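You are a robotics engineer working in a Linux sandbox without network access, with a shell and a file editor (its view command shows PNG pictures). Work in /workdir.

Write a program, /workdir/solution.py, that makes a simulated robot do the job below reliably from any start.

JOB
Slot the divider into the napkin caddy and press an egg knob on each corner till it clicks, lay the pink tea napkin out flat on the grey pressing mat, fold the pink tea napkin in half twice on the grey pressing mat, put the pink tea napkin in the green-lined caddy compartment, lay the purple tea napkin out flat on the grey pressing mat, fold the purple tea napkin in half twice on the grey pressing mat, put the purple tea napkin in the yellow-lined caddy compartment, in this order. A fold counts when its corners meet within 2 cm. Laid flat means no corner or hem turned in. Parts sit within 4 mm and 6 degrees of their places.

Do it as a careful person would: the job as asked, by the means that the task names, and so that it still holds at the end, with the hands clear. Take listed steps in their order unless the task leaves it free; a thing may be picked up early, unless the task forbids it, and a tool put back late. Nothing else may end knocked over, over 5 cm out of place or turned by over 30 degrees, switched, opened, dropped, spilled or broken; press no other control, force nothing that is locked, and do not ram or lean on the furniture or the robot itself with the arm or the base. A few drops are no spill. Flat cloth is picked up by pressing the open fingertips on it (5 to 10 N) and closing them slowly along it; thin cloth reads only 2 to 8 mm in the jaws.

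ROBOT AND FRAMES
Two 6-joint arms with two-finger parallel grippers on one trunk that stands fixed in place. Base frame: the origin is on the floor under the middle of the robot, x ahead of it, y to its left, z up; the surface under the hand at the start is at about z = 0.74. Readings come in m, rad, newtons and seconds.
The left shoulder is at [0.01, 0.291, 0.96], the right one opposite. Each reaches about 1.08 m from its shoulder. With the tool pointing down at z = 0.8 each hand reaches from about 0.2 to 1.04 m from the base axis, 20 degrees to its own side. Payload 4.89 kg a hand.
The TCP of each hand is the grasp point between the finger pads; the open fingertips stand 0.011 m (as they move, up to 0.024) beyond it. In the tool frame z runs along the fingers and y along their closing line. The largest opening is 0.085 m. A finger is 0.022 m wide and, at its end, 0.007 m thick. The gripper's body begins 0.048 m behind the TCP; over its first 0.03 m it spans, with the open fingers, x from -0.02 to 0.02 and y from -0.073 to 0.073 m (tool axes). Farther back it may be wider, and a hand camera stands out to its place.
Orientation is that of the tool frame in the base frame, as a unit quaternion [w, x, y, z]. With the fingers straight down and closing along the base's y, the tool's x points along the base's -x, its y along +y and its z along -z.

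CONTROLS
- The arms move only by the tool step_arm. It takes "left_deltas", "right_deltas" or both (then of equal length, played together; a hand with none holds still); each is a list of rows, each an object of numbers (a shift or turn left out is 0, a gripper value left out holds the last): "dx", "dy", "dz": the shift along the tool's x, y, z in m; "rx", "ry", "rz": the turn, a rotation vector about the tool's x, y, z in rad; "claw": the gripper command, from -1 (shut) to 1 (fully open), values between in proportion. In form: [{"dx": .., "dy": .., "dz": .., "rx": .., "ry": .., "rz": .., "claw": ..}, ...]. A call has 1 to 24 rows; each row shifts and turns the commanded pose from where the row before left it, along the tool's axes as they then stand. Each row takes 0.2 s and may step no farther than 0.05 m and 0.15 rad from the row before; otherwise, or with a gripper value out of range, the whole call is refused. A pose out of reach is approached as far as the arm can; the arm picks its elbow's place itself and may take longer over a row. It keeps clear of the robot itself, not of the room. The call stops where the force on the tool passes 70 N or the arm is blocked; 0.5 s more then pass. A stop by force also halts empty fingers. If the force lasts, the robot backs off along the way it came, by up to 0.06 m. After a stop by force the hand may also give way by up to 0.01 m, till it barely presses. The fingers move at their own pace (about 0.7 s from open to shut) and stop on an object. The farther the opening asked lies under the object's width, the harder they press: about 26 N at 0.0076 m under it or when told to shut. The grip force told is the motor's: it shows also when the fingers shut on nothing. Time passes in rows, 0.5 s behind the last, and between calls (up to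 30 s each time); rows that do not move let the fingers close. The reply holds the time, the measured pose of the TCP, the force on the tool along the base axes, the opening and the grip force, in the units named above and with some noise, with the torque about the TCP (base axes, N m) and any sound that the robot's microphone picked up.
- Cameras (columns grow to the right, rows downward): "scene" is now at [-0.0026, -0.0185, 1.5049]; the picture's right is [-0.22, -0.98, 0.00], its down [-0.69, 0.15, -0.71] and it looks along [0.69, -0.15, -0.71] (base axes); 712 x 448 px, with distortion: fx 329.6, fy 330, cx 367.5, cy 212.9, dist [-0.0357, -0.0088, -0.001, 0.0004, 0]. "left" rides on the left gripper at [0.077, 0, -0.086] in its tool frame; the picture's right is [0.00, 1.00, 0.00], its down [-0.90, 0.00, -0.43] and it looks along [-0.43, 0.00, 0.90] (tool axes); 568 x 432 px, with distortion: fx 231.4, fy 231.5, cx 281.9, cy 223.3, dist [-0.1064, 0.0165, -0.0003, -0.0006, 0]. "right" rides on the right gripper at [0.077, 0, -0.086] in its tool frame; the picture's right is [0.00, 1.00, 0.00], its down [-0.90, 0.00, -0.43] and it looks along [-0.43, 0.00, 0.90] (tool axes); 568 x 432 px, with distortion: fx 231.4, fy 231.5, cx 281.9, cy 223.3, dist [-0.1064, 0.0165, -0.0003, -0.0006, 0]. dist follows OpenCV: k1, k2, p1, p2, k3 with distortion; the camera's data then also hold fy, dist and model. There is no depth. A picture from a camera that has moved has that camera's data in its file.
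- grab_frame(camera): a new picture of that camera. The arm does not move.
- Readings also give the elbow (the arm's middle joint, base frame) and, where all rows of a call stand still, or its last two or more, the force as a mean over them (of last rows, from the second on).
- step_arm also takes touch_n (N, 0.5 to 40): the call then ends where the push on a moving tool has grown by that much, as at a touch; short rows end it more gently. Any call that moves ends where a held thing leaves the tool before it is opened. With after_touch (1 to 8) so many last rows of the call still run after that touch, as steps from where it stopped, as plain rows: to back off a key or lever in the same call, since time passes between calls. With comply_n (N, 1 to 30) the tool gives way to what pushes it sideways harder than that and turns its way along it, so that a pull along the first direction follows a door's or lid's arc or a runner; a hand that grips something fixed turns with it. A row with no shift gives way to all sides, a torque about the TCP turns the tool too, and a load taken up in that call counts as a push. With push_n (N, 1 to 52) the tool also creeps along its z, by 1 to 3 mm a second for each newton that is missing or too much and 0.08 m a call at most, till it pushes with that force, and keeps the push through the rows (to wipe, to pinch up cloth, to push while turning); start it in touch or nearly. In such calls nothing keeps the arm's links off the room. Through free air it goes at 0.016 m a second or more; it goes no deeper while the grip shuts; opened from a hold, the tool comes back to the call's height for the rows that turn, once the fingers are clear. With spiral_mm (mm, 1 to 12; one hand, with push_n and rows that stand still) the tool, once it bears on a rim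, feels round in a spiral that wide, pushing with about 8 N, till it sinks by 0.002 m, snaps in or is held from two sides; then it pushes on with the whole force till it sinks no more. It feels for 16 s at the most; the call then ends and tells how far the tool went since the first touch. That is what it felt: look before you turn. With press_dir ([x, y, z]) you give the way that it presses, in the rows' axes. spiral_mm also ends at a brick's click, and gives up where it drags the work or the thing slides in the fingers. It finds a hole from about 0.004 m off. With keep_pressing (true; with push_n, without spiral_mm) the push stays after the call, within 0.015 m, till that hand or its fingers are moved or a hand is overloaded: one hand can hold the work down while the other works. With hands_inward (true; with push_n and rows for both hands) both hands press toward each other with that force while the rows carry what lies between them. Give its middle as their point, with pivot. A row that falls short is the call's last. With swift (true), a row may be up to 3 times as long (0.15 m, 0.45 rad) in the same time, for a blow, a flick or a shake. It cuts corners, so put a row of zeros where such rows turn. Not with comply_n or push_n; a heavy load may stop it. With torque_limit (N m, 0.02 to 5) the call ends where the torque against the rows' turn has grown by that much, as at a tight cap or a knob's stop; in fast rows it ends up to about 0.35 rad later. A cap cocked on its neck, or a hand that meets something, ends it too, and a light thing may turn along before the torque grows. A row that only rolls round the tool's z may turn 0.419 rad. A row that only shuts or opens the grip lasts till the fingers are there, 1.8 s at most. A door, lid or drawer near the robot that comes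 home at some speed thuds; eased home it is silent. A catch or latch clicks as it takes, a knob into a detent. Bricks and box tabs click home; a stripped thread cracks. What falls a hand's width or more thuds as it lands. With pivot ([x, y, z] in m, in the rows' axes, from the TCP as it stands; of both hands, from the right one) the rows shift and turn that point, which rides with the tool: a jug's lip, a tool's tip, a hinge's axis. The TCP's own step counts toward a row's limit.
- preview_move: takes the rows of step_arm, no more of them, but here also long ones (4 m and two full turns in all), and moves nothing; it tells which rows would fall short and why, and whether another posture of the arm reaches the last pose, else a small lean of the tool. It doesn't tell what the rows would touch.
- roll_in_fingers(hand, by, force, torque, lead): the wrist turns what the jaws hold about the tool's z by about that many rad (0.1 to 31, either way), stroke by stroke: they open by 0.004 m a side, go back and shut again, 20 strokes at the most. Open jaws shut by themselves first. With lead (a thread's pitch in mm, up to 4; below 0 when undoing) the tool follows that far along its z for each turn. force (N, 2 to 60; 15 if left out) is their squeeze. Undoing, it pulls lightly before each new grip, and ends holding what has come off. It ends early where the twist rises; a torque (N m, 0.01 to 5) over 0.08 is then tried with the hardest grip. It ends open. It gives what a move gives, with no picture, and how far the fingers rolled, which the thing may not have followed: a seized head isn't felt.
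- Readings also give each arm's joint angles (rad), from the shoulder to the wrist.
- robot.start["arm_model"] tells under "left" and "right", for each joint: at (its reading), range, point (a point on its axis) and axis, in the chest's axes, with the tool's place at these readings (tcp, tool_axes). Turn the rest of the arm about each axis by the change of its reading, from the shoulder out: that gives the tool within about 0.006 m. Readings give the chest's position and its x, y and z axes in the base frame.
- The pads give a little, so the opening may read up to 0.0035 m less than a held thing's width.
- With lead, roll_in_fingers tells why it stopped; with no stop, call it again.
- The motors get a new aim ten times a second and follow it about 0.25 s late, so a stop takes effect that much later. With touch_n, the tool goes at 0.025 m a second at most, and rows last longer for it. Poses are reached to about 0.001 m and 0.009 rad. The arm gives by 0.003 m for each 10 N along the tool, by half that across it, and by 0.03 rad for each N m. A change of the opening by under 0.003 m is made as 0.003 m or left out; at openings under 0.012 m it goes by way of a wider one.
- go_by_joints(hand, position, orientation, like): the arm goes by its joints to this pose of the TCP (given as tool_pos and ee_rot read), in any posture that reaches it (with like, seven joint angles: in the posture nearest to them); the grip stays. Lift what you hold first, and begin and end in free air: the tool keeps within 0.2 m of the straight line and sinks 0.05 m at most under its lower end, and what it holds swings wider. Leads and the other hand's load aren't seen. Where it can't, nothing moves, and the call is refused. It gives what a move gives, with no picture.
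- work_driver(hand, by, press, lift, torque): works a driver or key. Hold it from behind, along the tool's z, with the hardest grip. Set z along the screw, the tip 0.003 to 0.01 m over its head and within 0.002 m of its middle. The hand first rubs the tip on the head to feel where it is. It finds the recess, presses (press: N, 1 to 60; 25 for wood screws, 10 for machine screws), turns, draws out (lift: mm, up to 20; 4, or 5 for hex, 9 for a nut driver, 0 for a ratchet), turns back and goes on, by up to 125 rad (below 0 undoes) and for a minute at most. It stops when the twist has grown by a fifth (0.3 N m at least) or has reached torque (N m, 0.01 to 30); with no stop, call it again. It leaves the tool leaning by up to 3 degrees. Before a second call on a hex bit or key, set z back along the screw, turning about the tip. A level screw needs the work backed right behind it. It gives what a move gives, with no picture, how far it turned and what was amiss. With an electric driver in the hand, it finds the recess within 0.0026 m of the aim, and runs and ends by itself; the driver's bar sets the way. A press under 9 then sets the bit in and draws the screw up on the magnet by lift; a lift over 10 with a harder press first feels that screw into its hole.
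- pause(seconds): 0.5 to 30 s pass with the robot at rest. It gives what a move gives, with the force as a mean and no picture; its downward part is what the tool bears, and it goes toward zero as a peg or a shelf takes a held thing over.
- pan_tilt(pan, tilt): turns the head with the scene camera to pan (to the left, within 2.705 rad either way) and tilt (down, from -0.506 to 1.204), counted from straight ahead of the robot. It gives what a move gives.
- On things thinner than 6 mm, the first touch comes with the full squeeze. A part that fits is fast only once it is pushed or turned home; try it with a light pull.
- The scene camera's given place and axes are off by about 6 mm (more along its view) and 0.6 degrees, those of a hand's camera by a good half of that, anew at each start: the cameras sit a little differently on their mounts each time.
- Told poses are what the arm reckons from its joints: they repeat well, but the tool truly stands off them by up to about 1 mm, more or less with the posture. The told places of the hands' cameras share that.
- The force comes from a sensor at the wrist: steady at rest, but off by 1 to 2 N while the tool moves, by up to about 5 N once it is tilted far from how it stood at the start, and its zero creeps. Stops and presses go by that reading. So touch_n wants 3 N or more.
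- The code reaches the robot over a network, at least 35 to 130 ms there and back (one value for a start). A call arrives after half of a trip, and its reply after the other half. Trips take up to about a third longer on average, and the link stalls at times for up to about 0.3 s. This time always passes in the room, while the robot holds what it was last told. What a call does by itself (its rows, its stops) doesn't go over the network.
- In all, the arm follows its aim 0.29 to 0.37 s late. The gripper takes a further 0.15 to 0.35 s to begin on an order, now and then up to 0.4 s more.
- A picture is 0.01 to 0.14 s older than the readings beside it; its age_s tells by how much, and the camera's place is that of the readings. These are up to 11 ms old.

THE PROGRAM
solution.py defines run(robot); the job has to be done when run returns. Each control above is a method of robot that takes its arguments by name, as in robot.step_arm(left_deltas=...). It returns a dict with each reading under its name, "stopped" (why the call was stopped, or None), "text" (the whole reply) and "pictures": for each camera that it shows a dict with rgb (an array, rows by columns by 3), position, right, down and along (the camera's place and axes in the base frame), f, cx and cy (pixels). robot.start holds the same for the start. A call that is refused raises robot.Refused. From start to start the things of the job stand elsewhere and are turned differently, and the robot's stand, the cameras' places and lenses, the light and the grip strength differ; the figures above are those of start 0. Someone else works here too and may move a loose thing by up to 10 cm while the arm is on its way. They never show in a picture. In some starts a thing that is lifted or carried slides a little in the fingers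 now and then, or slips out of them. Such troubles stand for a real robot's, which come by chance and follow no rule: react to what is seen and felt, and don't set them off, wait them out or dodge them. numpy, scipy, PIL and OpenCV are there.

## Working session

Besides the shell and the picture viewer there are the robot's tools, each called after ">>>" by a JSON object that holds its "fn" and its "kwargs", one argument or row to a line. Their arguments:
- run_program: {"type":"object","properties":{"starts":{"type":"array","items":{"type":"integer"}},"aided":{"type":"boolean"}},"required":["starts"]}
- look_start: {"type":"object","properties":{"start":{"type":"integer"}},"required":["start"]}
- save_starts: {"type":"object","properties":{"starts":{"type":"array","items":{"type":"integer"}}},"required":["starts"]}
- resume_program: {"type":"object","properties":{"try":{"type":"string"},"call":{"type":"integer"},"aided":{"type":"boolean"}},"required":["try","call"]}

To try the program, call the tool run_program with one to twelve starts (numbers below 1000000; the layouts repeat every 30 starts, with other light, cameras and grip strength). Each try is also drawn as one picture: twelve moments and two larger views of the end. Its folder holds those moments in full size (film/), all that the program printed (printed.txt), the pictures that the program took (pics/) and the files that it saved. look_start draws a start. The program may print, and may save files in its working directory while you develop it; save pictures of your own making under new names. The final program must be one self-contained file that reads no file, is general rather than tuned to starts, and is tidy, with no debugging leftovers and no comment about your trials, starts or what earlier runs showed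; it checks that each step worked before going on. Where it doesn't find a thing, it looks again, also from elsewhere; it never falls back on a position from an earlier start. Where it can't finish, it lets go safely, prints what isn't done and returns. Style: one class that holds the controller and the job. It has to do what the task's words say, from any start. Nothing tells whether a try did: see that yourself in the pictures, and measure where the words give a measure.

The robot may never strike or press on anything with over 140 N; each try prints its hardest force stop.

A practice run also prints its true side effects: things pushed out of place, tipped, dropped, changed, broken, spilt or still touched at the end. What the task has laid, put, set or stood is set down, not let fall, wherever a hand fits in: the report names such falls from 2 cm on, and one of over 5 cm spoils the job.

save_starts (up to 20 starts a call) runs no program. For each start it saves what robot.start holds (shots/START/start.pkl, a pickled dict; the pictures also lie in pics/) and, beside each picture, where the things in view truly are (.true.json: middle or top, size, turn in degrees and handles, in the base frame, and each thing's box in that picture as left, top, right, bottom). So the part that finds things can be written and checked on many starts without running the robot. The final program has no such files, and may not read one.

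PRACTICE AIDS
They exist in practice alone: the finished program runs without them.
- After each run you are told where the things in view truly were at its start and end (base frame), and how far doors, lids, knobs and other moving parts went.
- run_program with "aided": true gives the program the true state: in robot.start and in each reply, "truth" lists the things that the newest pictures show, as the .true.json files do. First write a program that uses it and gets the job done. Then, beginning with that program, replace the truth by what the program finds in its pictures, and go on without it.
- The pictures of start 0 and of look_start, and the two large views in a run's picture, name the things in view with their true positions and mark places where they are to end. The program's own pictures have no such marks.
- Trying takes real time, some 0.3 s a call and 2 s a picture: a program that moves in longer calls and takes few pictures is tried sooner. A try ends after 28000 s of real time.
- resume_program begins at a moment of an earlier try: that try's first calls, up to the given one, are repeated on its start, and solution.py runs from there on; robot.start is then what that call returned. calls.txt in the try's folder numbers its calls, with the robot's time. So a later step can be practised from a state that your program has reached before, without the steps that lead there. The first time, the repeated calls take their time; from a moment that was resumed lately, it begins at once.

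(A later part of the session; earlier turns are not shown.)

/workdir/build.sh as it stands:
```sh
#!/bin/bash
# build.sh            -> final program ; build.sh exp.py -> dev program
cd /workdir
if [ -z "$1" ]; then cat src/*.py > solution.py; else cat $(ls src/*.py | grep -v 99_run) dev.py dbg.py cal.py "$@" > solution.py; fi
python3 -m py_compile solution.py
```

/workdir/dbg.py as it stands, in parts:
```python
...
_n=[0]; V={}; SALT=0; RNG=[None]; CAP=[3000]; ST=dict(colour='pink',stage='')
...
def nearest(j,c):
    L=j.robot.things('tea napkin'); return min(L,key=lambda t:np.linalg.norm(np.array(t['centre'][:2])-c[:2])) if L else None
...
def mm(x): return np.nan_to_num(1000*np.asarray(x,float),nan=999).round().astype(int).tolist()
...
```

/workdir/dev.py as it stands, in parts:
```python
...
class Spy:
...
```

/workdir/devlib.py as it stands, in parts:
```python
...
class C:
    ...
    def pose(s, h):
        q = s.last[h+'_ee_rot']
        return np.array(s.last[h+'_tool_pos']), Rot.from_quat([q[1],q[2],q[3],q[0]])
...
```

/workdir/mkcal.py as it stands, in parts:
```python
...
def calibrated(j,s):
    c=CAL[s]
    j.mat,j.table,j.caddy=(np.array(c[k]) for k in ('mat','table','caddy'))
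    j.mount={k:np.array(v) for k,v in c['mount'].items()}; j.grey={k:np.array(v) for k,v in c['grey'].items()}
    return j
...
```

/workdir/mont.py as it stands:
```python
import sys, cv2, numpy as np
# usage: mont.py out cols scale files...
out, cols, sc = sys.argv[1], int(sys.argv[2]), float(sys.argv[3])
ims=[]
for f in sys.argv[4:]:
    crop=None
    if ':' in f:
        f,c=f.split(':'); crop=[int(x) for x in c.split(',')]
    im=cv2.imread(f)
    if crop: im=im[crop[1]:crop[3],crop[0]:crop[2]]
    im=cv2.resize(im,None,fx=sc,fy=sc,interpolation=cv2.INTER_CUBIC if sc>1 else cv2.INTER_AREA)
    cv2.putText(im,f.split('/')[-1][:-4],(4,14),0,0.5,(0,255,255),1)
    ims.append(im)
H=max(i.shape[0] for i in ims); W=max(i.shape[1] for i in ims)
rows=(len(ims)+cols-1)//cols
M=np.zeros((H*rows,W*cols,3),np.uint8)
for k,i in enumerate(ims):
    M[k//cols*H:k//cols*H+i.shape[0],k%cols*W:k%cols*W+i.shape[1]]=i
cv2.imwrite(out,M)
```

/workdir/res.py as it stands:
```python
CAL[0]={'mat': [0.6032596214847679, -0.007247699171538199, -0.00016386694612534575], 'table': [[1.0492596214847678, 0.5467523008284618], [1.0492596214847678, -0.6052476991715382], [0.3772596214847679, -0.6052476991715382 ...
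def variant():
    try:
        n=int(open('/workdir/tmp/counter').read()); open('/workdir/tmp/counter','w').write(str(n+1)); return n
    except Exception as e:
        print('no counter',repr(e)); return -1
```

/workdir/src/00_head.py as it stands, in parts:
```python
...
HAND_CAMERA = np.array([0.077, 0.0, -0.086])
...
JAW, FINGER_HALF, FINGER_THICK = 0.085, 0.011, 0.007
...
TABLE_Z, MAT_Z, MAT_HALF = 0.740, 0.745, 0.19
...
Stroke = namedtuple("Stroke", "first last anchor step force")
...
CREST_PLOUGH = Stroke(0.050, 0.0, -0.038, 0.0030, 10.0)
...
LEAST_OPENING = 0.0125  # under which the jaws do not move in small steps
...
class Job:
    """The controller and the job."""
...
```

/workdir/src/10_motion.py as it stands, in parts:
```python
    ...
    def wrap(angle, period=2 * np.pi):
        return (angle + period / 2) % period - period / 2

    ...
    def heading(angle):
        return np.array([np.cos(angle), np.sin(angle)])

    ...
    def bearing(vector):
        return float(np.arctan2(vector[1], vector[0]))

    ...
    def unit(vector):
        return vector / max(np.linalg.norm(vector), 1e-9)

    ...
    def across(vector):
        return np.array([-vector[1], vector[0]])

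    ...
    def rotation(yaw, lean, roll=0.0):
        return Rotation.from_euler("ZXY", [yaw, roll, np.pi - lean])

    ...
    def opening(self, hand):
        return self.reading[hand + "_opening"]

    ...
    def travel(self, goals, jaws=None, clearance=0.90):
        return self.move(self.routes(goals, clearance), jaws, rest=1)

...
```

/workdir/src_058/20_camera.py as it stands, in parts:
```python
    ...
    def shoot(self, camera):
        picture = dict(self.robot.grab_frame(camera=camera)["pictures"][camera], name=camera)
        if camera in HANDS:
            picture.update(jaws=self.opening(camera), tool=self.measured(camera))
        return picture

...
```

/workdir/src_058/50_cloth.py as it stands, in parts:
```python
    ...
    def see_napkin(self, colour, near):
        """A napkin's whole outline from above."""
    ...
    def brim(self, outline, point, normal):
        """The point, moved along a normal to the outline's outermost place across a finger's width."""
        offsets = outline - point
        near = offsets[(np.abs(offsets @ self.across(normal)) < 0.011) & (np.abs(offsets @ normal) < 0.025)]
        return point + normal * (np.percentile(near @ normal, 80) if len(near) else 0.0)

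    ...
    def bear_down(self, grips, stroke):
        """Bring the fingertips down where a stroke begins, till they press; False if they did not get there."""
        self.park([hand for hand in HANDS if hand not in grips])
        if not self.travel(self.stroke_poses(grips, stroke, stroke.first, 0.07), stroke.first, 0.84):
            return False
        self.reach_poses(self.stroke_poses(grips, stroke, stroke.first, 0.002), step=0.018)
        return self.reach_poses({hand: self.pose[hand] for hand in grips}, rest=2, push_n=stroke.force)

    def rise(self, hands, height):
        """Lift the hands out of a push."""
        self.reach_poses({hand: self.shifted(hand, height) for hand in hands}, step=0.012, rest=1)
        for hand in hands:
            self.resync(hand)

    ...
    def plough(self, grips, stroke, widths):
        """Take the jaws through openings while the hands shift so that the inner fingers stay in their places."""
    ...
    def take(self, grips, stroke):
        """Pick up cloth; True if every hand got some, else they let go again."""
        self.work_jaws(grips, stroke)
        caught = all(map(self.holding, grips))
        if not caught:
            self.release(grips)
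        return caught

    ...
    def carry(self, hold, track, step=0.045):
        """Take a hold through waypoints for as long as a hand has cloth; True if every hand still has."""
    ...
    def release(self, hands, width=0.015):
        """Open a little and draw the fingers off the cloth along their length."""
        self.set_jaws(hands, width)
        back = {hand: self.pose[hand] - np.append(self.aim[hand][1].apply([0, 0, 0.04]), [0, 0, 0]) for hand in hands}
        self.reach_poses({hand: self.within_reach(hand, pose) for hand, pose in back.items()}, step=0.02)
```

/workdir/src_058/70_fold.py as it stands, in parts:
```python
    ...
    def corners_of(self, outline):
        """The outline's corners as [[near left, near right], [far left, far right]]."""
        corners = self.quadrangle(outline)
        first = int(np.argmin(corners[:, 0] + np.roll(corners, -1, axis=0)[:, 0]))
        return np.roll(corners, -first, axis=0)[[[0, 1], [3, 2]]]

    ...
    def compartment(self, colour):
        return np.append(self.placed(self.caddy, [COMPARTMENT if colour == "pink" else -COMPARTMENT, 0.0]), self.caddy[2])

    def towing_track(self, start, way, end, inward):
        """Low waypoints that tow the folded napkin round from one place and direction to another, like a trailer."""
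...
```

```bash
cd /workdir && cat e32.py mkres.sh cal.py | cut -c1-260 | head -70; grep -n "BITE stow\|PRESS True \[50" runs/058_start101/log.txt | head -3; awk '/STEP corners_meet/{f=1} f&&n++<26' runs/058_start101/log.txt | cut -c1-190
```

```text
def snap(j,tag,*hands):
    for h in hands:
        p=j.shoot(h); _n[0]+=1; n=nearest(j,j.pose['right'])
        cv2.imwrite('p%02d_%s.png'%(_n[0],tag),p['rgb'][...,::-1])
    C=np.array(n['own_corners']); e=j.heading(j.pose['right'][3]-np.pi/2); D=C-C.mean(0); D=np.c_[D[:,:2]@e,D[:,:2]@j.across(e),D[:,2]]
    print('SNAP',_n[0],tag,round(1000*j.opening('right'),1),mm(np.linalg.norm(D[:,None,:2]-D[:,:2],axis=2).max()),'u',mm(D[:,0]),'v',mm(D[:,1]),'z',mm(C[:,2]-MAT_Z))
def trailer(j,start,way,end,inward,L=.1):
    a,b=start-L*way,end-L*inward; k0=k1=.5*np.linalg.norm(b-a)
    P=np.array([a,a+k0*way,b-k1*inward,b]); t=np.linspace(0,1,13)[1:,None]
    A=(1-t)**3*P[0]+3*t*(1-t)**2*P[1]+3*t*t*(1-t)*P[2]+t**3*P[3]; T=(1-t)**2*(P[1]-P[0])+2*t*(1-t)*(P[2]-P[1])+t*t*(P[3]-P[2])
    return [(p+L*j.unit(d),j.wrap(j.bearing(d)-j.bearing(way))) for p,d in zip(A,T)]
def run(robot):
    r=Spy(robot); j=calibrated(Job(r),0); n=variant(); K=SPINE_PLOUGH
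    o=j.see_napkin('pink',j.mat[:2]); far=j.corners_of(o)[1]; normal=j.across(j.unit(far[1]-far[0]))
    grips={'right':(j.brim(o,far.mean(0),normal),normal,j.bearing(normal)+np.pi/2,0.)}
    j.take(grips,K); snap(j,'plough','right'); middle,hold=j.hold(grips,K)
    centre,inward=j.compartment('pink')[:2],j.heading(j.wrap(j.caddy[2],np.pi)-np.pi/2); end=.082+K.anchor
    T=trailer(j,middle,normal,centre-.122*inward,inward); turn=T[-1][1]; lift=.02
    T=[(*p,lift,t) for p,t in T]
    j.carry(hold,T[:4],.02); snap(j,'turn','right'); j.carry(hold,T[4:8],.02); snap(j,'turn','right'); j.carry(hold,T[8:],.02)
    snap(j,'wall','right')
    j.carry(hold,[(*(centre+w*inward),z,turn) for w,z in ((-.122,.05),(-.115,.075),(-.08,.075),(-.01,.05),(end+.008,.03),(end,.018))],.02)
    j.release(hold); snap(j,'free','right'); j.see_napkin('pink',centre)
#!/bin/bash
# mkres.sh runs/047_start58 -> res.py : calibration of that try under key 0
echo "CAL[0]=$(grep -h '^CAL' $1/log.txt | cut -c5-)" > res.py
cat >> res.py <<'F'
def variant():
    try:
        n=int(open('/workdir/tmp/counter').read()); open('/workdir/tmp/counter','w').write(str(n+1)); return n
    except Exception as e:
        print('no counter',repr(e)); return -1
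F
CAL={7: {'mat': [0.6530049715528541, -0.057406982176180066, -0.0026841793129621723], 'table': [[0.40513256192207336, 0.4717038571834564], [0.41348496079444885, -0.6809312701225281], [1.107506513595581, -0.6759021282196045], [1.0991541147232056, 0.4767330288887
def calibrated(j,s):
    c=CAL[s]
    j.mat,j.table,j.caddy=(np.array(c[k]) for k in ('mat','table','caddy'))
    j.mount={k:np.array(v) for k,v in c['mount'].items()}; j.grey={k:np.array(v) for k,v in c['grey'].items()}
    return j
235:PRESS True [50, 0] {'r': [0.665, -0.01, 1.559, 0.0]}
238:BITE stow True 1 plough 50 [(2.4, 26)]
379:PRESS True [50, 0] {'r': [0.658, -0.006, 1.497, 0.0]}
STEP corners_meet fold2 True
  . t=455.1/841 n11 r 0.6698 -0.2965 0.9489 f-0.2-0.3-0.4 o85.3 g0  
  . t=459.0/845 n15 r 0.4609 -0.5591 1.0801 f-0.2-0.1-0.2 o85.3 g0  
  . t=462.9/849 n16 l 0.6434 -0.0367 1.0697 f+0.1+0.4-0.8 o85.3 g0  
SEE 15 pink fold2 0.26 0.25 box [159, 155] top 0.768 FOUR 19 [[-2, 2, 1], [-1, -5, 4], [-2, -8, -2], [6, 10, -4]]
  . t=466.9/853 n16 l 0.4565 0.5582 1.0810 f-0.5-0.6-0.4 o85.3 g0  
  . t=471.3/857 n17 r 0.6542 -0.0093 0.8386 f-0.1-0.7+0.0 o50.4 g0  
  . t=472.8/860 n4 r 0.6536 -0.0092 0.7702 f-0.1-0.1-0.1 o50.4 g0  
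  . t=474.0/865 n3 r 0.6545 -0.0096 0.7665 f-0.1-2.1+10.3 o51.6 g3 {'push_n': 10.0} 
PRESS True [50, 0] {'r': [0.665, -0.01, 1.559, 0.0]}
  . t=479.2/893 n23 r 0.6327 -0.0089 0.7705 f+4.2-0.1+8.7 o4.4 g5  
  . t=481.1/902 n3 r 0.6300 -0.0088 0.7827 f+0.4-0.3-0.7 o2.4 g26  
BITE stow True 1 plough 50 [(2.4, 26)]
  . t=485.7/930 n20 r 0.5805 -0.2135 0.7903 f-0.2+0.1-0.1 o2.4 g27  
  . t=489.7/955 n17 r 0.5622 -0.4001 0.7880 f-0.1-0.2-0.3 o2.4 g26  
  . t=490.9/963 n1 r 0.5623 -0.4000 0.7880 f-0.4-0.2-0.3 o15.6 g0  
  . t=492.0/969 n2 r 0.5623 -0.4002 0.8282 f-0.1-0.5-0.4 o15.6 g0  
STEP stow True t=492/969 {}
  . t=494.2/971 n8 r 0.6310 -0.3611 1.0694 f-0.6-0.4-0.7 o85.3 g0  
SEE 16 pink stow 0.25 0.26 box [158, 153] top 0.773 FOUR 22 [[-5, -12, 3], [-3, 2, 4], [-3, 10, -3], [12, -1, -6]]
  . t=496.7/975 n8 r 0.5926 -0.3184 0.8145 f-0.1-0.6+0.1 o85.3 g0  
PEEK 17 stow FOUR 22 [[-5, -12, 3], [-3, 2, 4], [-3, 10, -3], [12, -1, -6]]
GAPS [25, 19] [0.4957999885082245, -0.2761000096797943, 0.9955999851226807, -0.09359999746084213, -0.04320000112056732, -0.9991000294685364]
STEP corners_meet stow False
  . t=499.0/978 n8 r 0.6301 -0.3693 1.0696 f+0.0+0.2-0.8 o85.3 g0  
SEE 18 pink flat 0.25 0.26 box [158, 153] top 0.773 FOUR 22 [[-5, -12, 3], [-3, 2, 4], [-3, 10, -3], [12, -1, -6]]
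```

```bash
cd /workdir && grep -E " 46[2-7]\.[0-9] s" runs/058_start101/calls.txt; grep -h "^SEE.* fold2 " runs/058_start*/log.txt | awk '{print $11}' | sort | uniq -c | tr '\n' ' '; ./mkres.sh runs/058_start101; echo 0 > tmp/counter; cat > e35.py <<'E'
def local(j,n,e):
    C=np.array(n['own_corners']); o=np.argsort(C[:,2]) if 'order' not in ST else ST['order']; ST['order']=o; D=(C-C.mean(0))[o]; D=np.c_[D[:,:2]@e,D[:,:2]@j.across(e),D[:,2]]
    return '%d u %s v %s z %s top %s'%(1000*np.linalg.norm(D[:,None]-D,axis=2).max(),mm(D[:,0]),mm(D[:,1]),mm(C[o,2]-MAT_Z),mm(n['top_z']-MAT_Z))
def snap(j,tag,h,e):
    p=j.shoot(h); _n[0]+=1; n=nearest(j,j.pose['right']); cv2.imwrite('p%02d_%s.png'%(_n[0],tag),p['rgb'][::-1,::-1,::-1] if h=='left' else p['rgb'][...,::-1])
    print('SNAP',_n[0],tag,round(1000*j.opening('right'),1),'f',np.round(j.reading['right_ft_force'],1),'m',np.round(j.reading['right_moment'],2),n and local(j,n,e))
def side(j,at,way,dist=.19):
    # left camera low, looking along way at a point
    yaw=j.bearing(way); lean=.85; lens=np.append(at-dist*way,MAT_Z+.055)
    return np.array([*(lens-j.rotation(yaw,lean).apply(HAND_CAMERA)),yaw,lean,0.])
def run(robot):
    r=Spy(robot); j=calibrated(Job(r),0); n=variant(); K=CREST_PLOUGH
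    o=j.see_napkin('pink',j.mat[:2]); near,far=j.corners_of(o)
    normal=j.unit(np.sum(far-near,axis=0)+j.across(far[1]-far[0]+near[1]-near[0])); crest=j.brim(o,far.mean(0),normal)
    grips={'right':(crest,normal,j.bearing(normal)+np.pi/2,0.)}
    j.travel({'left':side(j,crest-.02*normal,-j.across(normal),.25)},JAW,.88); j.park=lambda *a:0; snap(j,'before','left',normal)
    j.bear_down(grips,K); snap(j,'down','left',normal)
    widths=[*np.linspace(K.first,LEAST_OPENING,10),0.]
    for a,b in ((0,3),(3,6),(6,9),(9,10)):
        j.plough(grips,K._replace(last=widths[b]),widths[a:b+1]); snap(j,'w%d'%(1000*widths[b]),'left',normal)
    j.rise(grips,.018); snap(j,'up','left',normal)
    middle,hold=j.hold(grips,K); j.carry(hold,[(*(middle+.04*normal),.02,0.)],.02); snap(j,'tow','left',normal)
    j.release(hold); snap(j,'free','left',normal)
E
./build.sh res.py e35.py && echo ok
```

```text
222 462.9 s step_arm
223 462.9 s grab_frame
224 466.9 s step_arm
      2 0.759       2 0.761       2 0.763       3 0.764       6 0.765       3 0.766       4 0.767       4 0.768       1 0.769       2 0.77       3 0.771       2 0.773       6 0.774       1 0.776       2 0.777 ok
```

>>> {"fn": "resume_program", "kwargs": {
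  "try": "058_start101",
  "call": 222,
  "aided": true
}}

```text
start 101: the program ran to its end; ended at 489 s after 23 calls; force stops 0; side effects: none; picture: runs/059_start101/film.png
truly, at the start (base frame, m): napkin caddy middle [0.665, -0.361, 0.76], turned -95.0 degrees; caddy divider middle [0.65, 0.036, 0.771], turned -86.0 degrees; egg knob middle [0.514, -0.034, 0.76], turned -151.0 degrees; egg knob middle [0.57, -0.08, 0.76], turned 134.0 degrees; egg knob middle [0.606, -0.007, 0.76], turned -26.0 degrees; egg knob middle [0.701, -0.14, 0.76], turned -57.0 degrees; tea napkin middle [0.506, 0.327, 0.757], its own corners [[0.542, 0.425, 0.741], [0.526, 0.315, 0.741], [0.496, 0.209, 0.741], [0.467, 0.281, 0.753]], 19% lying open; grey pressing mat top [0.603, -0.008, 0.745], turned -90.0 degrees; green-lined caddy compartment top [0.57, -0.352, 0.748], turned -95.0 degrees; tea napkin middle [0.778, 0.372, 0.755], its own corners [[0.652, 0.384, 0.747], [0.749, 0.355, 0.741], [0.877, 0.328, 0.741], [0.794, 0.495, 0.741]], 30% lying open; yellow-lined caddy compartment top [0.761, -0.37, 0.748], turned -95.0 degrees
truly, at the end (base frame, m): napkin caddy middle [0.665, -0.362, 0.76], turned -95.0 degrees; caddy divider middle [0.664, -0.362, 0.778], turned -95.0 degrees; egg knob middle [0.462, -0.427, 0.788], turned 160.0 degrees; egg knob middle [0.477, -0.26, 0.788], turned 112.0 degrees; egg knob middle [0.852, -0.464, 0.788], turned -64.0 degrees; egg knob middle [0.868, -0.296, 0.788], turned -72.0 degrees; tea napkin middle [0.619, -0.005, 0.751], its own corners [[0.558, -0.076, 0.753], [0.552, -0.081, 0.755], [0.548, -0.083, 0.748], [0.554, -0.065, 0.746]], 25% lying open; grey pressing mat top [0.603, -0.008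, 0.745], turned -90.0 degrees; green-lined caddy compartment top [0.569, -0.353, 0.748], turned -95.0 degrees; tea napkin middle [0.778, 0.372, 0.755], its own corners [[0.652, 0.384, 0.747], [0.749, 0.355, 0.741], [0.877, 0.328, 0.741], [0.794, 0.495, 0.741]], 30% lying open
SNAP 2 before 85.3 f [-0.3 -0.3 -0.2] m [ 0.06 -0.01  0.01] 19 u [6, -2, -2, -1] v [10, -8, 2, -5] z [1, 3, 6, 9] top 23
SNAP 3 down 51.2 f [-0.3  0.6 10.1] m [ 0.08 -0.14  0.01] 19 u [6, -2, -2, -1] v [10, -8, 2, -5] z [1, 3, 6, 9] top 23
SNAP 4 w37 38.4 f [5.5 0.6 8. ] m [ 0.09 -0.21  0.01] 19 u [4, -3, -1, 0] v [11, -7, 2, -5] z [1, 3, 7, 9] top 22
SNAP 5 w24 25.2 f [5.5 1.  7.2] m [ 0.04 -0.13  0.01] 19 u [4, -3, -1, 0] v [11, -7, 2, -5] z [1, 3, 6, 9] top 23
SNAP 6 w12 12.4 f [6.2 0.6 7.9] m [ 0.03 -0.12 -0.01] 19 u [4, -4, 0, 0] v [11, -7, 1, -6] z [1, 3, 6, 8] top 25
SNAP 7 w0 4.8 f [ 3.  -2.1  9.1] m [0.07 0.02 0.  ] 19 u [4, -3, -1, 0] v [11, -7, 1, -6] z [1, 3, 6, 7] top 28
SNAP 8 up 2.4 f [-0.3  0.4 -0.7] m [-0.04 -0.01  0.01] 19 u [5, -3, -1, 0] v [11, -7, 1, -5] z [1, 3, 7, 9] top 39
SNAP 9 tow 2.4 f [-0.6 -0.1 -0.4] m [ 0.02 -0.02  0.  ] 19 u [1, -5, 5, 0] v [11, -7, 1, -5] z [1, 3, 8, 11] top 45
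SNAP 10 free 15.6 f [-0.2 -0.4  0. ] m [ 0.08 -0.01  0.  ] 19 u [1, -5, 5, -1] v [11, -7, 0, -5] z [1, 3, 8, 10] top 31
```

```bash
cd /workdir; python3 mont.py tmp/m.png 3 2.0 $(for f in runs/059_start101/p*.png; do echo $f:150,150,420,300; done)
```

```text
(no output)
```

View /workdir/tmp/m.png

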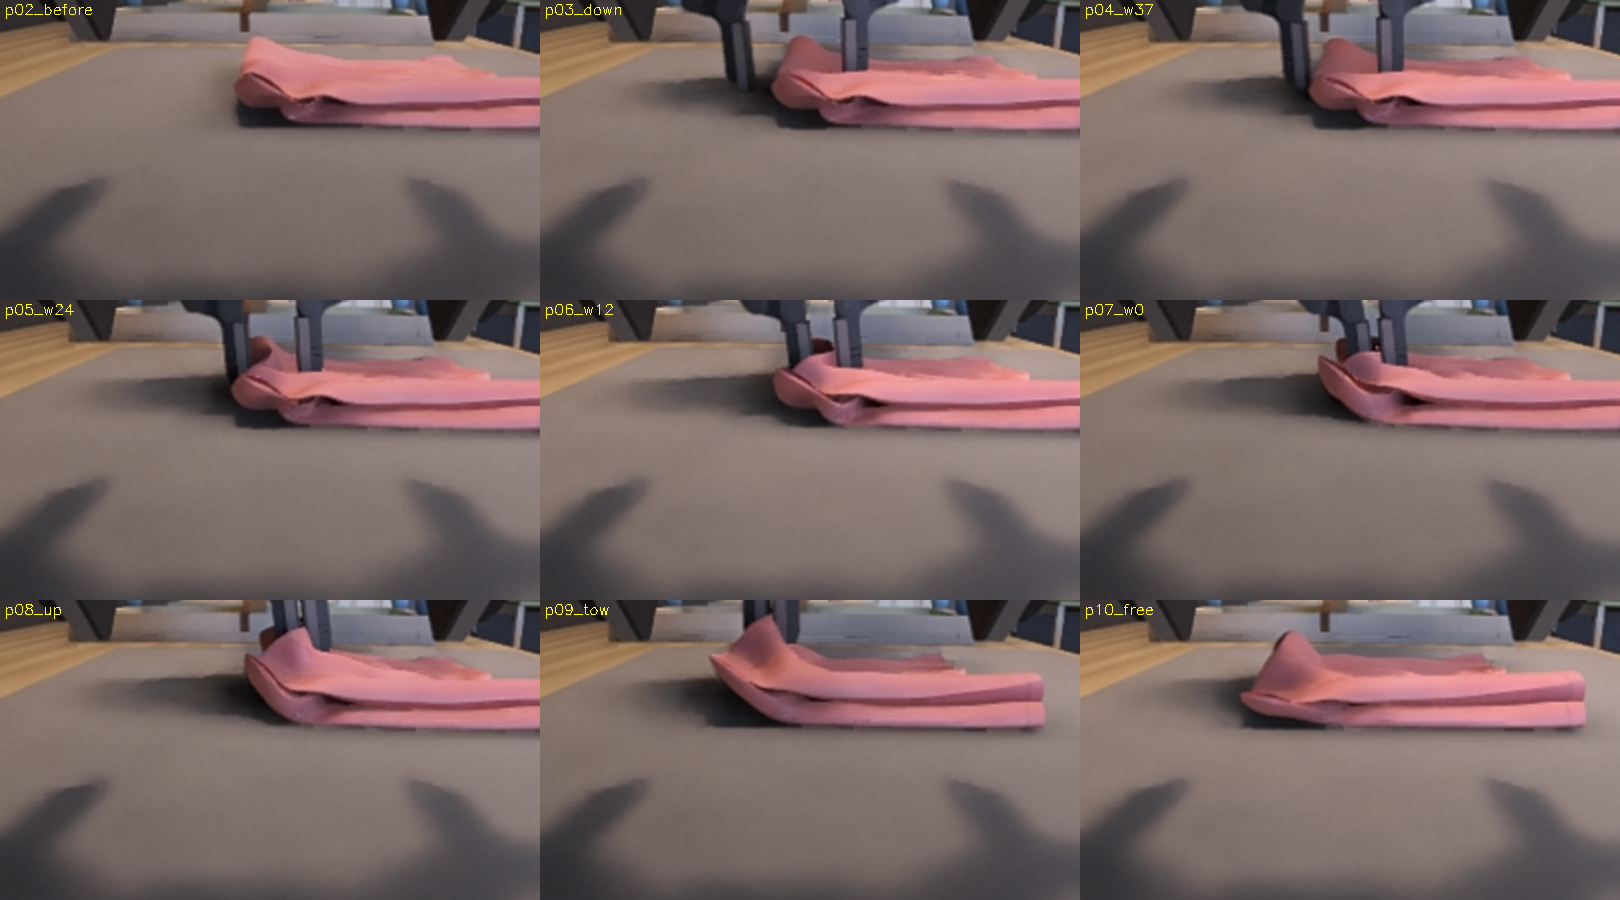

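```bash
cd /workdir && echo 0 > tmp/counter && cat > e36.py <<'E'
def local(j,n,e):
    C=np.array(n['own_corners']); o=ST.setdefault('order',np.argsort(C[:,2])[[0,1,3,2]]); D=(C-C.mean(0))[o]; D=np.c_[D[:,:2]@e,D[:,:2]@j.across(e),D[:,2]]
    return '%d u %s v %s z %s'%(1000*np.linalg.norm(D[:,None]-D,axis=2).max(),mm(D[:,0]),mm(D[:,1]),mm(C[o,2]-MAT_Z))
def snap(j,tag,h='right'):
    e=j.heading(j.pose['right'][3]-np.pi/2)
    p=j.shoot(h); _n[0]+=1; n=nearest(j,j.pose['right']); cv2.imwrite('p%02d_%s.png'%(_n[0],tag),p['rgb'][::-1,::-1,::-1] if h=='left' else p['rgb'][...,::-1])
    print(tag,round(1000*j.opening('right'),1),n and local(j,n,e))
VAR=[CREST_PLOUGH,Stroke(.034,0.,-.024,.003,10.),Stroke(.05,0.,-.038,.0012,10.),Stroke(.05,0.,-.038,.003,22.)]
def run(robot):
    r=Spy(robot); j=calibrated(Job(r),0); n=variant(); K=VAR[n]; print(K)
    o=j.see_napkin('pink',j.mat[:2]); near,far=j.corners_of(o)
    normal=j.unit(np.sum(far-near,axis=0)+j.across(far[1]-far[0]+near[1]-near[0])); crest=j.brim(o,far.mean(0),normal)
    grips={'right':(crest,normal,j.bearing(normal)+np.pi/2,0.)}
    j.take(grips,K); snap(j,'up')
    middle,hold=j.hold(grips,K)
    centre,inward=j.compartment('pink')[:2],j.heading(j.wrap(j.caddy[2],np.pi)-np.pi/2)
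    track=j.towing_track(middle,normal,centre-.14*inward,inward); turn,end=track[-1][3],.085+K.anchor
    X=[(*(centre+w*inward),z,turn) for w,z in ((-0.124, 0.02), (-0.122, 0.05), (-0.115, 0.075), (-0.08, 0.075), (-0.01, 0.05),(end + 0.008, 0.03), (end, 0.018))]
    for tag,T in (('tow',track[:2]),('turn',track[2:]),('rise',X[:3]),('over',X[3:5]),('in',X[5:6]),('back',X[6:])):
        j.carry(hold,T,.02); snap(j,tag)
    j.release(hold); snap(j,'free')
E
./build.sh res.py e36.py
```

```text
(no output)
```

>>> {"fn": "resume_program", "kwargs": {
  "try": "058_start101",
  "call": 222,
  "aided": true
}}

```text
start 101: the program ran to its end; ended at 498 s after 24 calls; force stops 0; side effects: none; picture: runs/060_start101/film.png
truly, at the start (base frame, m): napkin caddy middle [0.665, -0.361, 0.76], turned -95.0 degrees; caddy divider middle [0.65, 0.036, 0.771], turned -86.0 degrees; egg knob middle [0.514, -0.034, 0.76], turned -151.0 degrees; egg knob middle [0.57, -0.08, 0.76], turned 134.0 degrees; egg knob middle [0.606, -0.007, 0.76], turned -26.0 degrees; egg knob middle [0.701, -0.14, 0.76], turned -57.0 degrees; tea napkin middle [0.506, 0.327, 0.757], its own corners [[0.542, 0.425, 0.741], [0.526, 0.315, 0.741], [0.496, 0.209, 0.741], [0.467, 0.281, 0.753]], 19% lying open; grey pressing mat top [0.603, -0.008, 0.745], turned -90.0 degrees; green-lined caddy compartment top [0.57, -0.352, 0.748], turned -95.0 degrees; tea napkin middle [0.778, 0.372, 0.755], its own corners [[0.652, 0.384, 0.747], [0.749, 0.355, 0.741], [0.877, 0.328, 0.741], [0.794, 0.495, 0.741]], 30% lying open; yellow-lined caddy compartment top [0.761, -0.37, 0.748], turned -95.0 degrees
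truly, at the end (base frame, m): napkin caddy middle [0.665, -0.362, 0.76], turned -95.0 degrees; caddy divider middle [0.664, -0.362, 0.778], turned -95.0 degrees; egg knob middle [0.462, -0.427, 0.788], turned 160.0 degrees; egg knob middle [0.477, -0.26, 0.788], turned 112.0 degrees; egg knob middle [0.852, -0.464, 0.788], turned -64.0 degrees; egg knob middle [0.868, -0.296, 0.788], turned -72.0 degrees; tea napkin middle [0.574, -0.361, 0.752], its own corners [[0.508, -0.3, 0.757], [0.505, -0.29, 0.759], [0.507, -0.276, 0.752], [0.522, -0.286, 0.749]], 26% lying open; grey pressing mat top [0.603, -0.008, 0.745], turned -90.0 degrees; green-lined caddy compartment top [0.569, -0.353, 0.748], turned -95.0 degrees; tea napkin middle [0.778, 0.372, 0.755], its own corners [[0.652, 0.384, 0.747], [0.749, 0.355, 0.741], [0.877, 0.328, 0.741], [0.794, 0.495, 0.741]], 30% lying open; yellow-lined caddy compartment top [0.76, -0.371, 0.748], turned -95.0 degrees
Stroke(first=0.05, last=0.0, anchor=-0.038, step=0.003, force=10.0)
up 2.4 19 u [5, -2, -2, 0] v [11, -7, -4, 1] z [1, 3, 9, 7]
tow 2.4 18 u [1, -5, -1, 5] v [11, -7, -5, 1] z [1, 3, 11, 8]
turn 2.4 19 u [-2, -8, 1, 9] v [12, -6, -5, 0] z [1, 4, 11, 9]
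rise 2.4 20 u [-3, -8, 1, 10] v [11, -7, -5, 0] z [1, 4, 13, 10]
over 2.4 29 u [1, -7, -2, 8] v [12, -5, -6, -1] z [10, 8, 33, 32]
in 2.4 25 u [-4, -12, 2, 13] v [11, -5, -5, -1] z [4, 7, 14, 12]
back 2.4 24 u [-3, -12, 2, 12] v [11, -5, -5, -1] z [4, 7, 14, 12]
free 15.6 24 u [-3, -12, 2, 12] v [11, -5, -5, -1] z [4, 7, 14, 12]
```

>>> {"fn": "resume_program", "kwargs": {
  "try": "058_start101",
  "call": 222,
  "aided": true
}}

```text
start 101: the program ran to its end; ended at 497 s after 24 calls; force stops 0; side effects: none; picture: runs/061_start101/film.png
truly, at the start (base frame, m): napkin caddy middle [0.665, -0.361, 0.76], turned -95.0 degrees; caddy divider middle [0.65, 0.036, 0.771], turned -86.0 degrees; egg knob middle [0.514, -0.034, 0.76], turned -151.0 degrees; egg knob middle [0.57, -0.08, 0.76], turned 134.0 degrees; egg knob middle [0.606, -0.007, 0.76], turned -26.0 degrees; egg knob middle [0.701, -0.14, 0.76], turned -57.0 degrees; tea napkin middle [0.506, 0.327, 0.757], its own corners [[0.542, 0.425, 0.741], [0.526, 0.315, 0.741], [0.496, 0.209, 0.741], [0.467, 0.281, 0.753]], 19% lying open; grey pressing mat top [0.603, -0.008, 0.745], turned -90.0 degrees; green-lined caddy compartment top [0.57, -0.352, 0.748], turned -95.0 degrees; tea napkin middle [0.778, 0.372, 0.755], its own corners [[0.652, 0.384, 0.747], [0.749, 0.355, 0.741], [0.877, 0.328, 0.741], [0.794, 0.495, 0.741]], 30% lying open; yellow-lined caddy compartment top [0.761, -0.37, 0.748], turned -95.0 degrees
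truly, at the end (base frame, m): napkin caddy middle [0.665, -0.362, 0.76], turned -95.0 degrees; caddy divider middle [0.664, -0.362, 0.778], turned -95.0 degrees; egg knob middle [0.462, -0.427, 0.788], turned 160.0 degrees; egg knob middle [0.477, -0.26, 0.788], turned 112.0 degrees; egg knob middle [0.852, -0.464, 0.788], turned -64.0 degrees; egg knob middle [0.868, -0.296, 0.788], turned -72.0 degrees; tea napkin middle [0.569, -0.366, 0.752], its own corners [[0.499, -0.301, 0.759], [0.5, -0.29, 0.759], [0.5, -0.286, 0.751], [0.516, -0.298, 0.749]], 26% lying open; grey pressing mat top [0.603, -0.008, 0.745], turned -90.0 degrees; green-lined caddy compartment top [0.569, -0.353, 0.748], turned -95.0 degrees; tea napkin middle [0.778, 0.372, 0.755], its own corners [[0.652, 0.384, 0.747], [0.749, 0.355, 0.741], [0.877, 0.328, 0.741], [0.794, 0.495, 0.741]], 30% lying open; yellow-lined caddy compartment top [0.76, -0.371, 0.748], turned -95.0 degrees
Stroke(first=0.034, last=0.0, anchor=-0.024, step=0.003, force=10.0)
up 2.0 19 u [6, -4, -1, 0] v [11, -6, -6, 0] z [1, 3, 8, 7]
tow 2.0 19 u [4, -4, -2, 2] v [12, -6, -5, -1] z [1, 3, 9, 8]
turn 2.0 20 u [3, -5, -2, 4] v [12, -6, -5, -1] z [1, 3, 11, 10]
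rise 2.0 19 u [3, -6, -3, 5] v [12, -6, -5, -2] z [1, 3, 10, 10]
over 2.0 20 u [5, -1, -6, 2] v [13, -5, -5, -3] z [5, -2, 8, 18]
in 2.0 21 u [3, -8, -4, 8] v [13, -4, -4, -4] z [4, 7, 15, 14]
back 2.0 21 u [3, -7, -3, 8] v [13, -4, -5, -4] z [4, 6, 14, 14]
free 14.9 20 u [3, -7, -3, 8] v [13, -4, -4, -4] z [4, 6, 14, 14]
```

>>> {"fn": "resume_program", "kwargs": {
  "try": "058_start101",
  "call": 222,
  "aided": true
}}

```text
start 101: the program ran to its end; ended at 498 s after 24 calls; force stops 0; side effects: none; picture: runs/062_start101/film.png
truly, at the start (base frame, m): napkin caddy middle [0.665, -0.361, 0.76], turned -95.0 degrees; caddy divider middle [0.65, 0.036, 0.771], turned -86.0 degrees; egg knob middle [0.514, -0.034, 0.76], turned -151.0 degrees; egg knob middle [0.57, -0.08, 0.76], turned 134.0 degrees; egg knob middle [0.606, -0.007, 0.76], turned -26.0 degrees; egg knob middle [0.701, -0.14, 0.76], turned -57.0 degrees; tea napkin middle [0.506, 0.327, 0.757], its own corners [[0.542, 0.425, 0.741], [0.526, 0.315, 0.741], [0.496, 0.209, 0.741], [0.467, 0.281, 0.753]], 19% lying open; grey pressing mat top [0.603, -0.008, 0.745], turned -90.0 degrees; green-lined caddy compartment top [0.57, -0.352, 0.748], turned -95.0 degrees; tea napkin middle [0.778, 0.372, 0.755], its own corners [[0.652, 0.384, 0.747], [0.749, 0.355, 0.741], [0.877, 0.328, 0.741], [0.794, 0.495, 0.741]], 30% lying open; yellow-lined caddy compartment top [0.761, -0.37, 0.748], turned -95.0 degrees
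truly, at the end (base frame, m): napkin caddy middle [0.665, -0.362, 0.76], turned -95.0 degrees; caddy divider middle [0.664, -0.362, 0.778], turned -95.0 degrees; egg knob middle [0.462, -0.427, 0.788], turned 160.0 degrees; egg knob middle [0.477, -0.26, 0.788], turned 112.0 degrees; egg knob middle [0.852, -0.464, 0.788], turned -64.0 degrees; egg knob middle [0.868, -0.296, 0.788], turned -72.0 degrees; tea napkin middle [0.576, -0.364, 0.752], its own corners [[0.512, -0.296, 0.758], [0.511, -0.288, 0.758], [0.514, -0.275, 0.752], [0.528, -0.286, 0.749]], 26% lying open; grey pressing mat top [0.603, -0.008, 0.745], turned -90.0 degrees; green-lined caddy compartment top [0.569, -0.353, 0.748], turned -95.0 degrees; tea napkin middle [0.778, 0.372, 0.755], its own corners [[0.652, 0.384, 0.747], [0.749, 0.355, 0.741], [0.877, 0.328, 0.741], [0.794, 0.495, 0.741]], 30% lying open; yellow-lined caddy compartment top [0.76, -0.371, 0.748], turned -95.0 degrees
Stroke(first=0.05, last=0.0, anchor=-0.038, step=0.0012, force=10.0)
up 2.4 19 u [5, -2, -1, -2] v [11, -7, -5, 2] z [1, 3, 8, 6]
tow 2.4 19 u [2, -4, 2, 0] v [12, -7, -6, 1] z [1, 3, 10, 7]
turn 2.4 21 u [0, -8, 2, 6] v [13, -4, -6, -3] z [1, 4, 10, 9]
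rise 2.4 20 u [-2, -9, 3, 8] v [12, -4, -5, -3] z [1, 3, 11, 10]
over 2.4 28 u [1, -8, -1, 8] v [12, -3, -5, -4] z [10, 10, 32, 33]
in 2.4 24 u [-3, -12, 2, 12] v [12, -3, -5, -4] z [4, 7, 13, 13]
back 2.4 21 u [-1, -11, 2, 10] v [12, -3, -5, -3] z [4, 7, 13, 13]
free 15.6 21 u [-1, -11, 2, 10] v [12, -3, -5, -3] z [4, 7, 13, 13]
```

>>> {"fn": "resume_program", "kwargs": {
  "try": "058_start101",
  "call": 222,
  "aided": true
}}

```text
start 101: the program ran to its end; ended at 498 s after 24 calls; force stops 0; side effects: none; picture: runs/063_start101/film.png
truly, at the start (base frame, m): napkin caddy middle [0.665, -0.361, 0.76], turned -95.0 degrees; caddy divider middle [0.65, 0.036, 0.771], turned -86.0 degrees; egg knob middle [0.514, -0.034, 0.76], turned -151.0 degrees; egg knob middle [0.57, -0.08, 0.76], turned 134.0 degrees; egg knob middle [0.606, -0.007, 0.76], turned -26.0 degrees; egg knob middle [0.701, -0.14, 0.76], turned -57.0 degrees; tea napkin middle [0.506, 0.327, 0.757], its own corners [[0.542, 0.425, 0.741], [0.526, 0.315, 0.741], [0.496, 0.209, 0.741], [0.467, 0.281, 0.753]], 19% lying open; grey pressing mat top [0.603, -0.008, 0.745], turned -90.0 degrees; green-lined caddy compartment top [0.57, -0.352, 0.748], turned -95.0 degrees; tea napkin middle [0.778, 0.372, 0.755], its own corners [[0.652, 0.384, 0.747], [0.749, 0.355, 0.741], [0.877, 0.328, 0.741], [0.794, 0.495, 0.741]], 30% lying open; yellow-lined caddy compartment top [0.761, -0.37, 0.748], turned -95.0 degrees
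truly, at the end (base frame, m): napkin caddy middle [0.665, -0.362, 0.76], turned -95.0 degrees; caddy divider middle [0.664, -0.362, 0.778], turned -95.0 degrees; egg knob middle [0.462, -0.427, 0.788], turned 160.0 degrees; egg knob middle [0.477, -0.26, 0.788], turned 112.0 degrees; egg knob middle [0.852, -0.464, 0.788], turned -64.0 degrees; egg knob middle [0.868, -0.296, 0.788], turned -72.0 degrees; tea napkin middle [0.575, -0.36, 0.753], its own corners [[0.509, -0.296, 0.758], [0.507, -0.286, 0.76], [0.506, -0.279, 0.752], [0.521, -0.289, 0.749]], 26% lying open; grey pressing mat top [0.603, -0.008, 0.745], turned -90.0 degrees; green-lined caddy compartment top [0.569, -0.353, 0.748], turned -95.0 degrees; tea napkin middle [0.778, 0.372, 0.755], its own corners [[0.652, 0.384, 0.747], [0.749, 0.355, 0.741], [0.877, 0.328, 0.741], [0.794, 0.495, 0.741]], 30% lying open; yellow-lined caddy compartment top [0.76, -0.371, 0.748], turned -95.0 degrees
Stroke(first=0.05, last=0.0, anchor=-0.038, step=0.003, force=22.0)
up 2.4 19 u [4, -3, -2, 2] v [11, -7, -4, -1] z [1, 3, 9, 8]
tow 2.4 18 u [2, -4, -3, 5] v [11, -7, -4, 0] z [1, 3, 10, 9]
turn 2.4 19 u [1, -6, -3, 8] v [12, -6, -5, -2] z [1, 3, 11, 9]
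rise 2.4 18 u [1, -5, -3, 7] v [11, -7, -4, -1] z [1, 3, 9, 9]
over 2.4 25 u [5, -3, -6, 4] v [11, -5, -4, -2] z [6, 1, 17, 25]
in 2.4 18 u [-1, -8, 0, 9] v [11, -6, -4, -1] z [4, 7, 14, 12]
back 2.4 19 u [1, -8, -1, 9] v [11, -6, -4, -1] z [4, 7, 14, 13]
free 15.6 18 u [1, -8, -1, 9] v [10, -5, -4, -1] z [4, 7, 15, 13]
```

```bash
cd /workdir && echo 0 > tmp/counter && python3 - <<'E'
s=open('e36.py').read()
a=s.index('VAR='); b=s.index('def run')
s=s[:a]+"VAR=[Stroke(.030,0.,-.020,.003,16.),Stroke(.026,0.,-.015,.003,16.),Stroke(.036,0.,-.026,.003,16.)]\n"+s[b:]
s=s.replace("(('tow',track[:2]),('turn',track[2:]),('rise',X[:3]),('over',X[3:5]),('in',X[5:6]),('back',X[6:]))","(('turn',track),('in',X[:6]),('back',X[6:]),('back2',[(*(centre+(end-.012)*inward),.018,turn)]))")
s=s.replace("j.release(hold); snap(j,'free')","j.release(hold); snap(j,'free'); j.see_napkin('pink',centre)")
open('e36.py','w').write(s)
E
./build.sh res.py e36.py
```

```text
(no output)
```

>>> {"fn": "resume_program", "kwargs": {
  "try": "058_start101",
  "call": 222,
  "aided": true
}}

```text
start 101: the program ran to its end; ended at 496 s after 22 calls; force stops 0; side effects: none; picture: runs/064_start101/film.png
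truly, at the start (base frame, m): napkin caddy middle [0.665, -0.361, 0.76], turned -95.0 degrees; caddy divider middle [0.65, 0.036, 0.771], turned -86.0 degrees; egg knob middle [0.514, -0.034, 0.76], turned -151.0 degrees; egg knob middle [0.57, -0.08, 0.76], turned 134.0 degrees; egg knob middle [0.606, -0.007, 0.76], turned -26.0 degrees; egg knob middle [0.701, -0.14, 0.76], turned -57.0 degrees; tea napkin middle [0.506, 0.327, 0.757], its own corners [[0.542, 0.425, 0.741], [0.526, 0.315, 0.741], [0.496, 0.209, 0.741], [0.467, 0.281, 0.753]], 19% lying open; grey pressing mat top [0.603, -0.008, 0.745], turned -90.0 degrees; green-lined caddy compartment top [0.57, -0.352, 0.748], turned -95.0 degrees; tea napkin middle [0.778, 0.372, 0.755], its own corners [[0.652, 0.384, 0.747], [0.749, 0.355, 0.741], [0.877, 0.328, 0.741], [0.794, 0.495, 0.741]], 30% lying open; yellow-lined caddy compartment top [0.761, -0.37, 0.748], turned -95.0 degrees
truly, at the end (base frame, m): napkin caddy middle [0.665, -0.362, 0.76], turned -95.0 degrees; caddy divider middle [0.664, -0.362, 0.778], turned -95.0 degrees; egg knob middle [0.462, -0.427, 0.788], turned 160.0 degrees; egg knob middle [0.477, -0.26, 0.788], turned 112.0 degrees; egg knob middle [0.852, -0.464, 0.788], turned -64.0 degrees; egg knob middle [0.868, -0.296, 0.788], turned -72.0 degrees; tea napkin middle [0.572, -0.362, 0.752], its own corners [[0.507, -0.291, 0.758], [0.506, -0.282, 0.759], [0.504, -0.281, 0.751], [0.52, -0.294, 0.749]], 26% lying open; grey pressing mat top [0.603, -0.008, 0.745], turned -90.0 degrees; green-lined caddy compartment top [0.569, -0.353, 0.748], turned -95.0 degrees; tea napkin middle [0.778, 0.372, 0.755], its own corners [[0.652, 0.384, 0.747], [0.749, 0.355, 0.741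], [0.877, 0.328, 0.741], [0.794, 0.495, 0.741]], 30% lying open; yellow-lined caddy compartment top [0.76, -0.371, 0.748], turned -95.0 degrees
Stroke(first=0.03, last=0.0, anchor=-0.02, step=0.003, force=16.0)
up 1.6 19 u [6, -3, -3, -1] v [11, -7, -5, 0] z [1, 3, 9, 8]
turn 1.6 19 u [5, -4, -3, 2] v [11, -6, -4, 0] z [1, 3, 11, 10]
in 1.6 20 u [5, -6, -4, 5] v [12, -6, -3, -3] z [4, 6, 15, 13]
back 1.6 20 u [6, -6, -5, 4] v [11, -6, -4, -2] z [4, 6, 14, 13]
back2 1.6 20 u [6, -6, -5, 4] v [12, -6, -3, -3] z [4, 6, 14, 13]
free 14.9 20 u [6, -6, -5, 4] v [11, -6, -4, -2] z [4, 6, 14, 13]
```

>>> {"fn": "resume_program", "kwargs": {
  "try": "058_start101",
  "call": 222,
  "aided": true
}}

```text
start 101: the program ran to its end; ended at 496 s after 22 calls; force stops 0; side effects: none; picture: runs/065_start101/film.png
truly, at the start (base frame, m): napkin caddy middle [0.665, -0.361, 0.76], turned -95.0 degrees; caddy divider middle [0.65, 0.036, 0.771], turned -86.0 degrees; egg knob middle [0.514, -0.034, 0.76], turned -151.0 degrees; egg knob middle [0.57, -0.08, 0.76], turned 134.0 degrees; egg knob middle [0.606, -0.007, 0.76], turned -26.0 degrees; egg knob middle [0.701, -0.14, 0.76], turned -57.0 degrees; tea napkin middle [0.506, 0.327, 0.757], its own corners [[0.542, 0.425, 0.741], [0.526, 0.315, 0.741], [0.496, 0.209, 0.741], [0.467, 0.281, 0.753]], 19% lying open; grey pressing mat top [0.603, -0.008, 0.745], turned -90.0 degrees; green-lined caddy compartment top [0.57, -0.352, 0.748], turned -95.0 degrees; tea napkin middle [0.778, 0.372, 0.755], its own corners [[0.652, 0.384, 0.747], [0.749, 0.355, 0.741], [0.877, 0.328, 0.741], [0.794, 0.495, 0.741]], 30% lying open; yellow-lined caddy compartment top [0.761, -0.37, 0.748], turned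 -95.0 degrees
truly, at the end (base frame, m): napkin caddy middle [0.665, -0.362, 0.76], turned -95.0 degrees; caddy divider middle [0.664, -0.362, 0.778], turned -95.0 degrees; egg knob middle [0.462, -0.427, 0.788], turned 160.0 degrees; egg knob middle [0.477, -0.26, 0.788], turned 112.0 degrees; egg knob middle [0.852, -0.464, 0.788], turned -64.0 degrees; egg knob middle [0.868, -0.296, 0.788], turned -72.0 degrees; tea napkin middle [0.573, -0.366, 0.752], its own corners [[0.507, -0.297, 0.758], [0.506, -0.288, 0.759], [0.505, -0.286, 0.752], [0.52, -0.299, 0.749]], 26% lying open; grey pressing mat top [0.603, -0.008, 0.745], turned -90.0 degrees; green-lined caddy compartment top [0.569, -0.353, 0.748], turned -95.0 degrees; tea napkin middle [0.778, 0.372, 0.755], its own corners [[0.652, 0.384, 0.747], [0.749, 0.355, 0.741], [0.877, 0.328, 0.741], [0.794, 0.495, 0.741]], 30% lying open; yellow-lined caddy compartment top [0.76, -0.371, 0.748], turned -95.0 degrees
Stroke(first=0.026, last=0.0, anchor=-0.015, step=0.003, force=16.0)
up 1.6 18 u [5, -3, -3, 0] v [11, -7, -5, 1] z [1, 3, 9, 8]
turn 1.6 19 u [4, -3, -4, 3] v [11, -7, -4, 1] z [1, 4, 11, 9]
in 1.6 20 u [5, -6, -5, 5] v [11, -5, -4, -2] z [4, 7, 15, 14]
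back 1.6 20 u [6, -6, -4, 5] v [11, -5, -4, -2] z [4, 7, 14, 13]
back2 1.6 20 u [5, -6, -5, 5] v [11, -5, -4, -2] z [4, 6, 14, 13]
free 14.9 20 u [6, -6, -4, 5] v [11, -5, -4, -2] z [4, 7, 14, 13]
```

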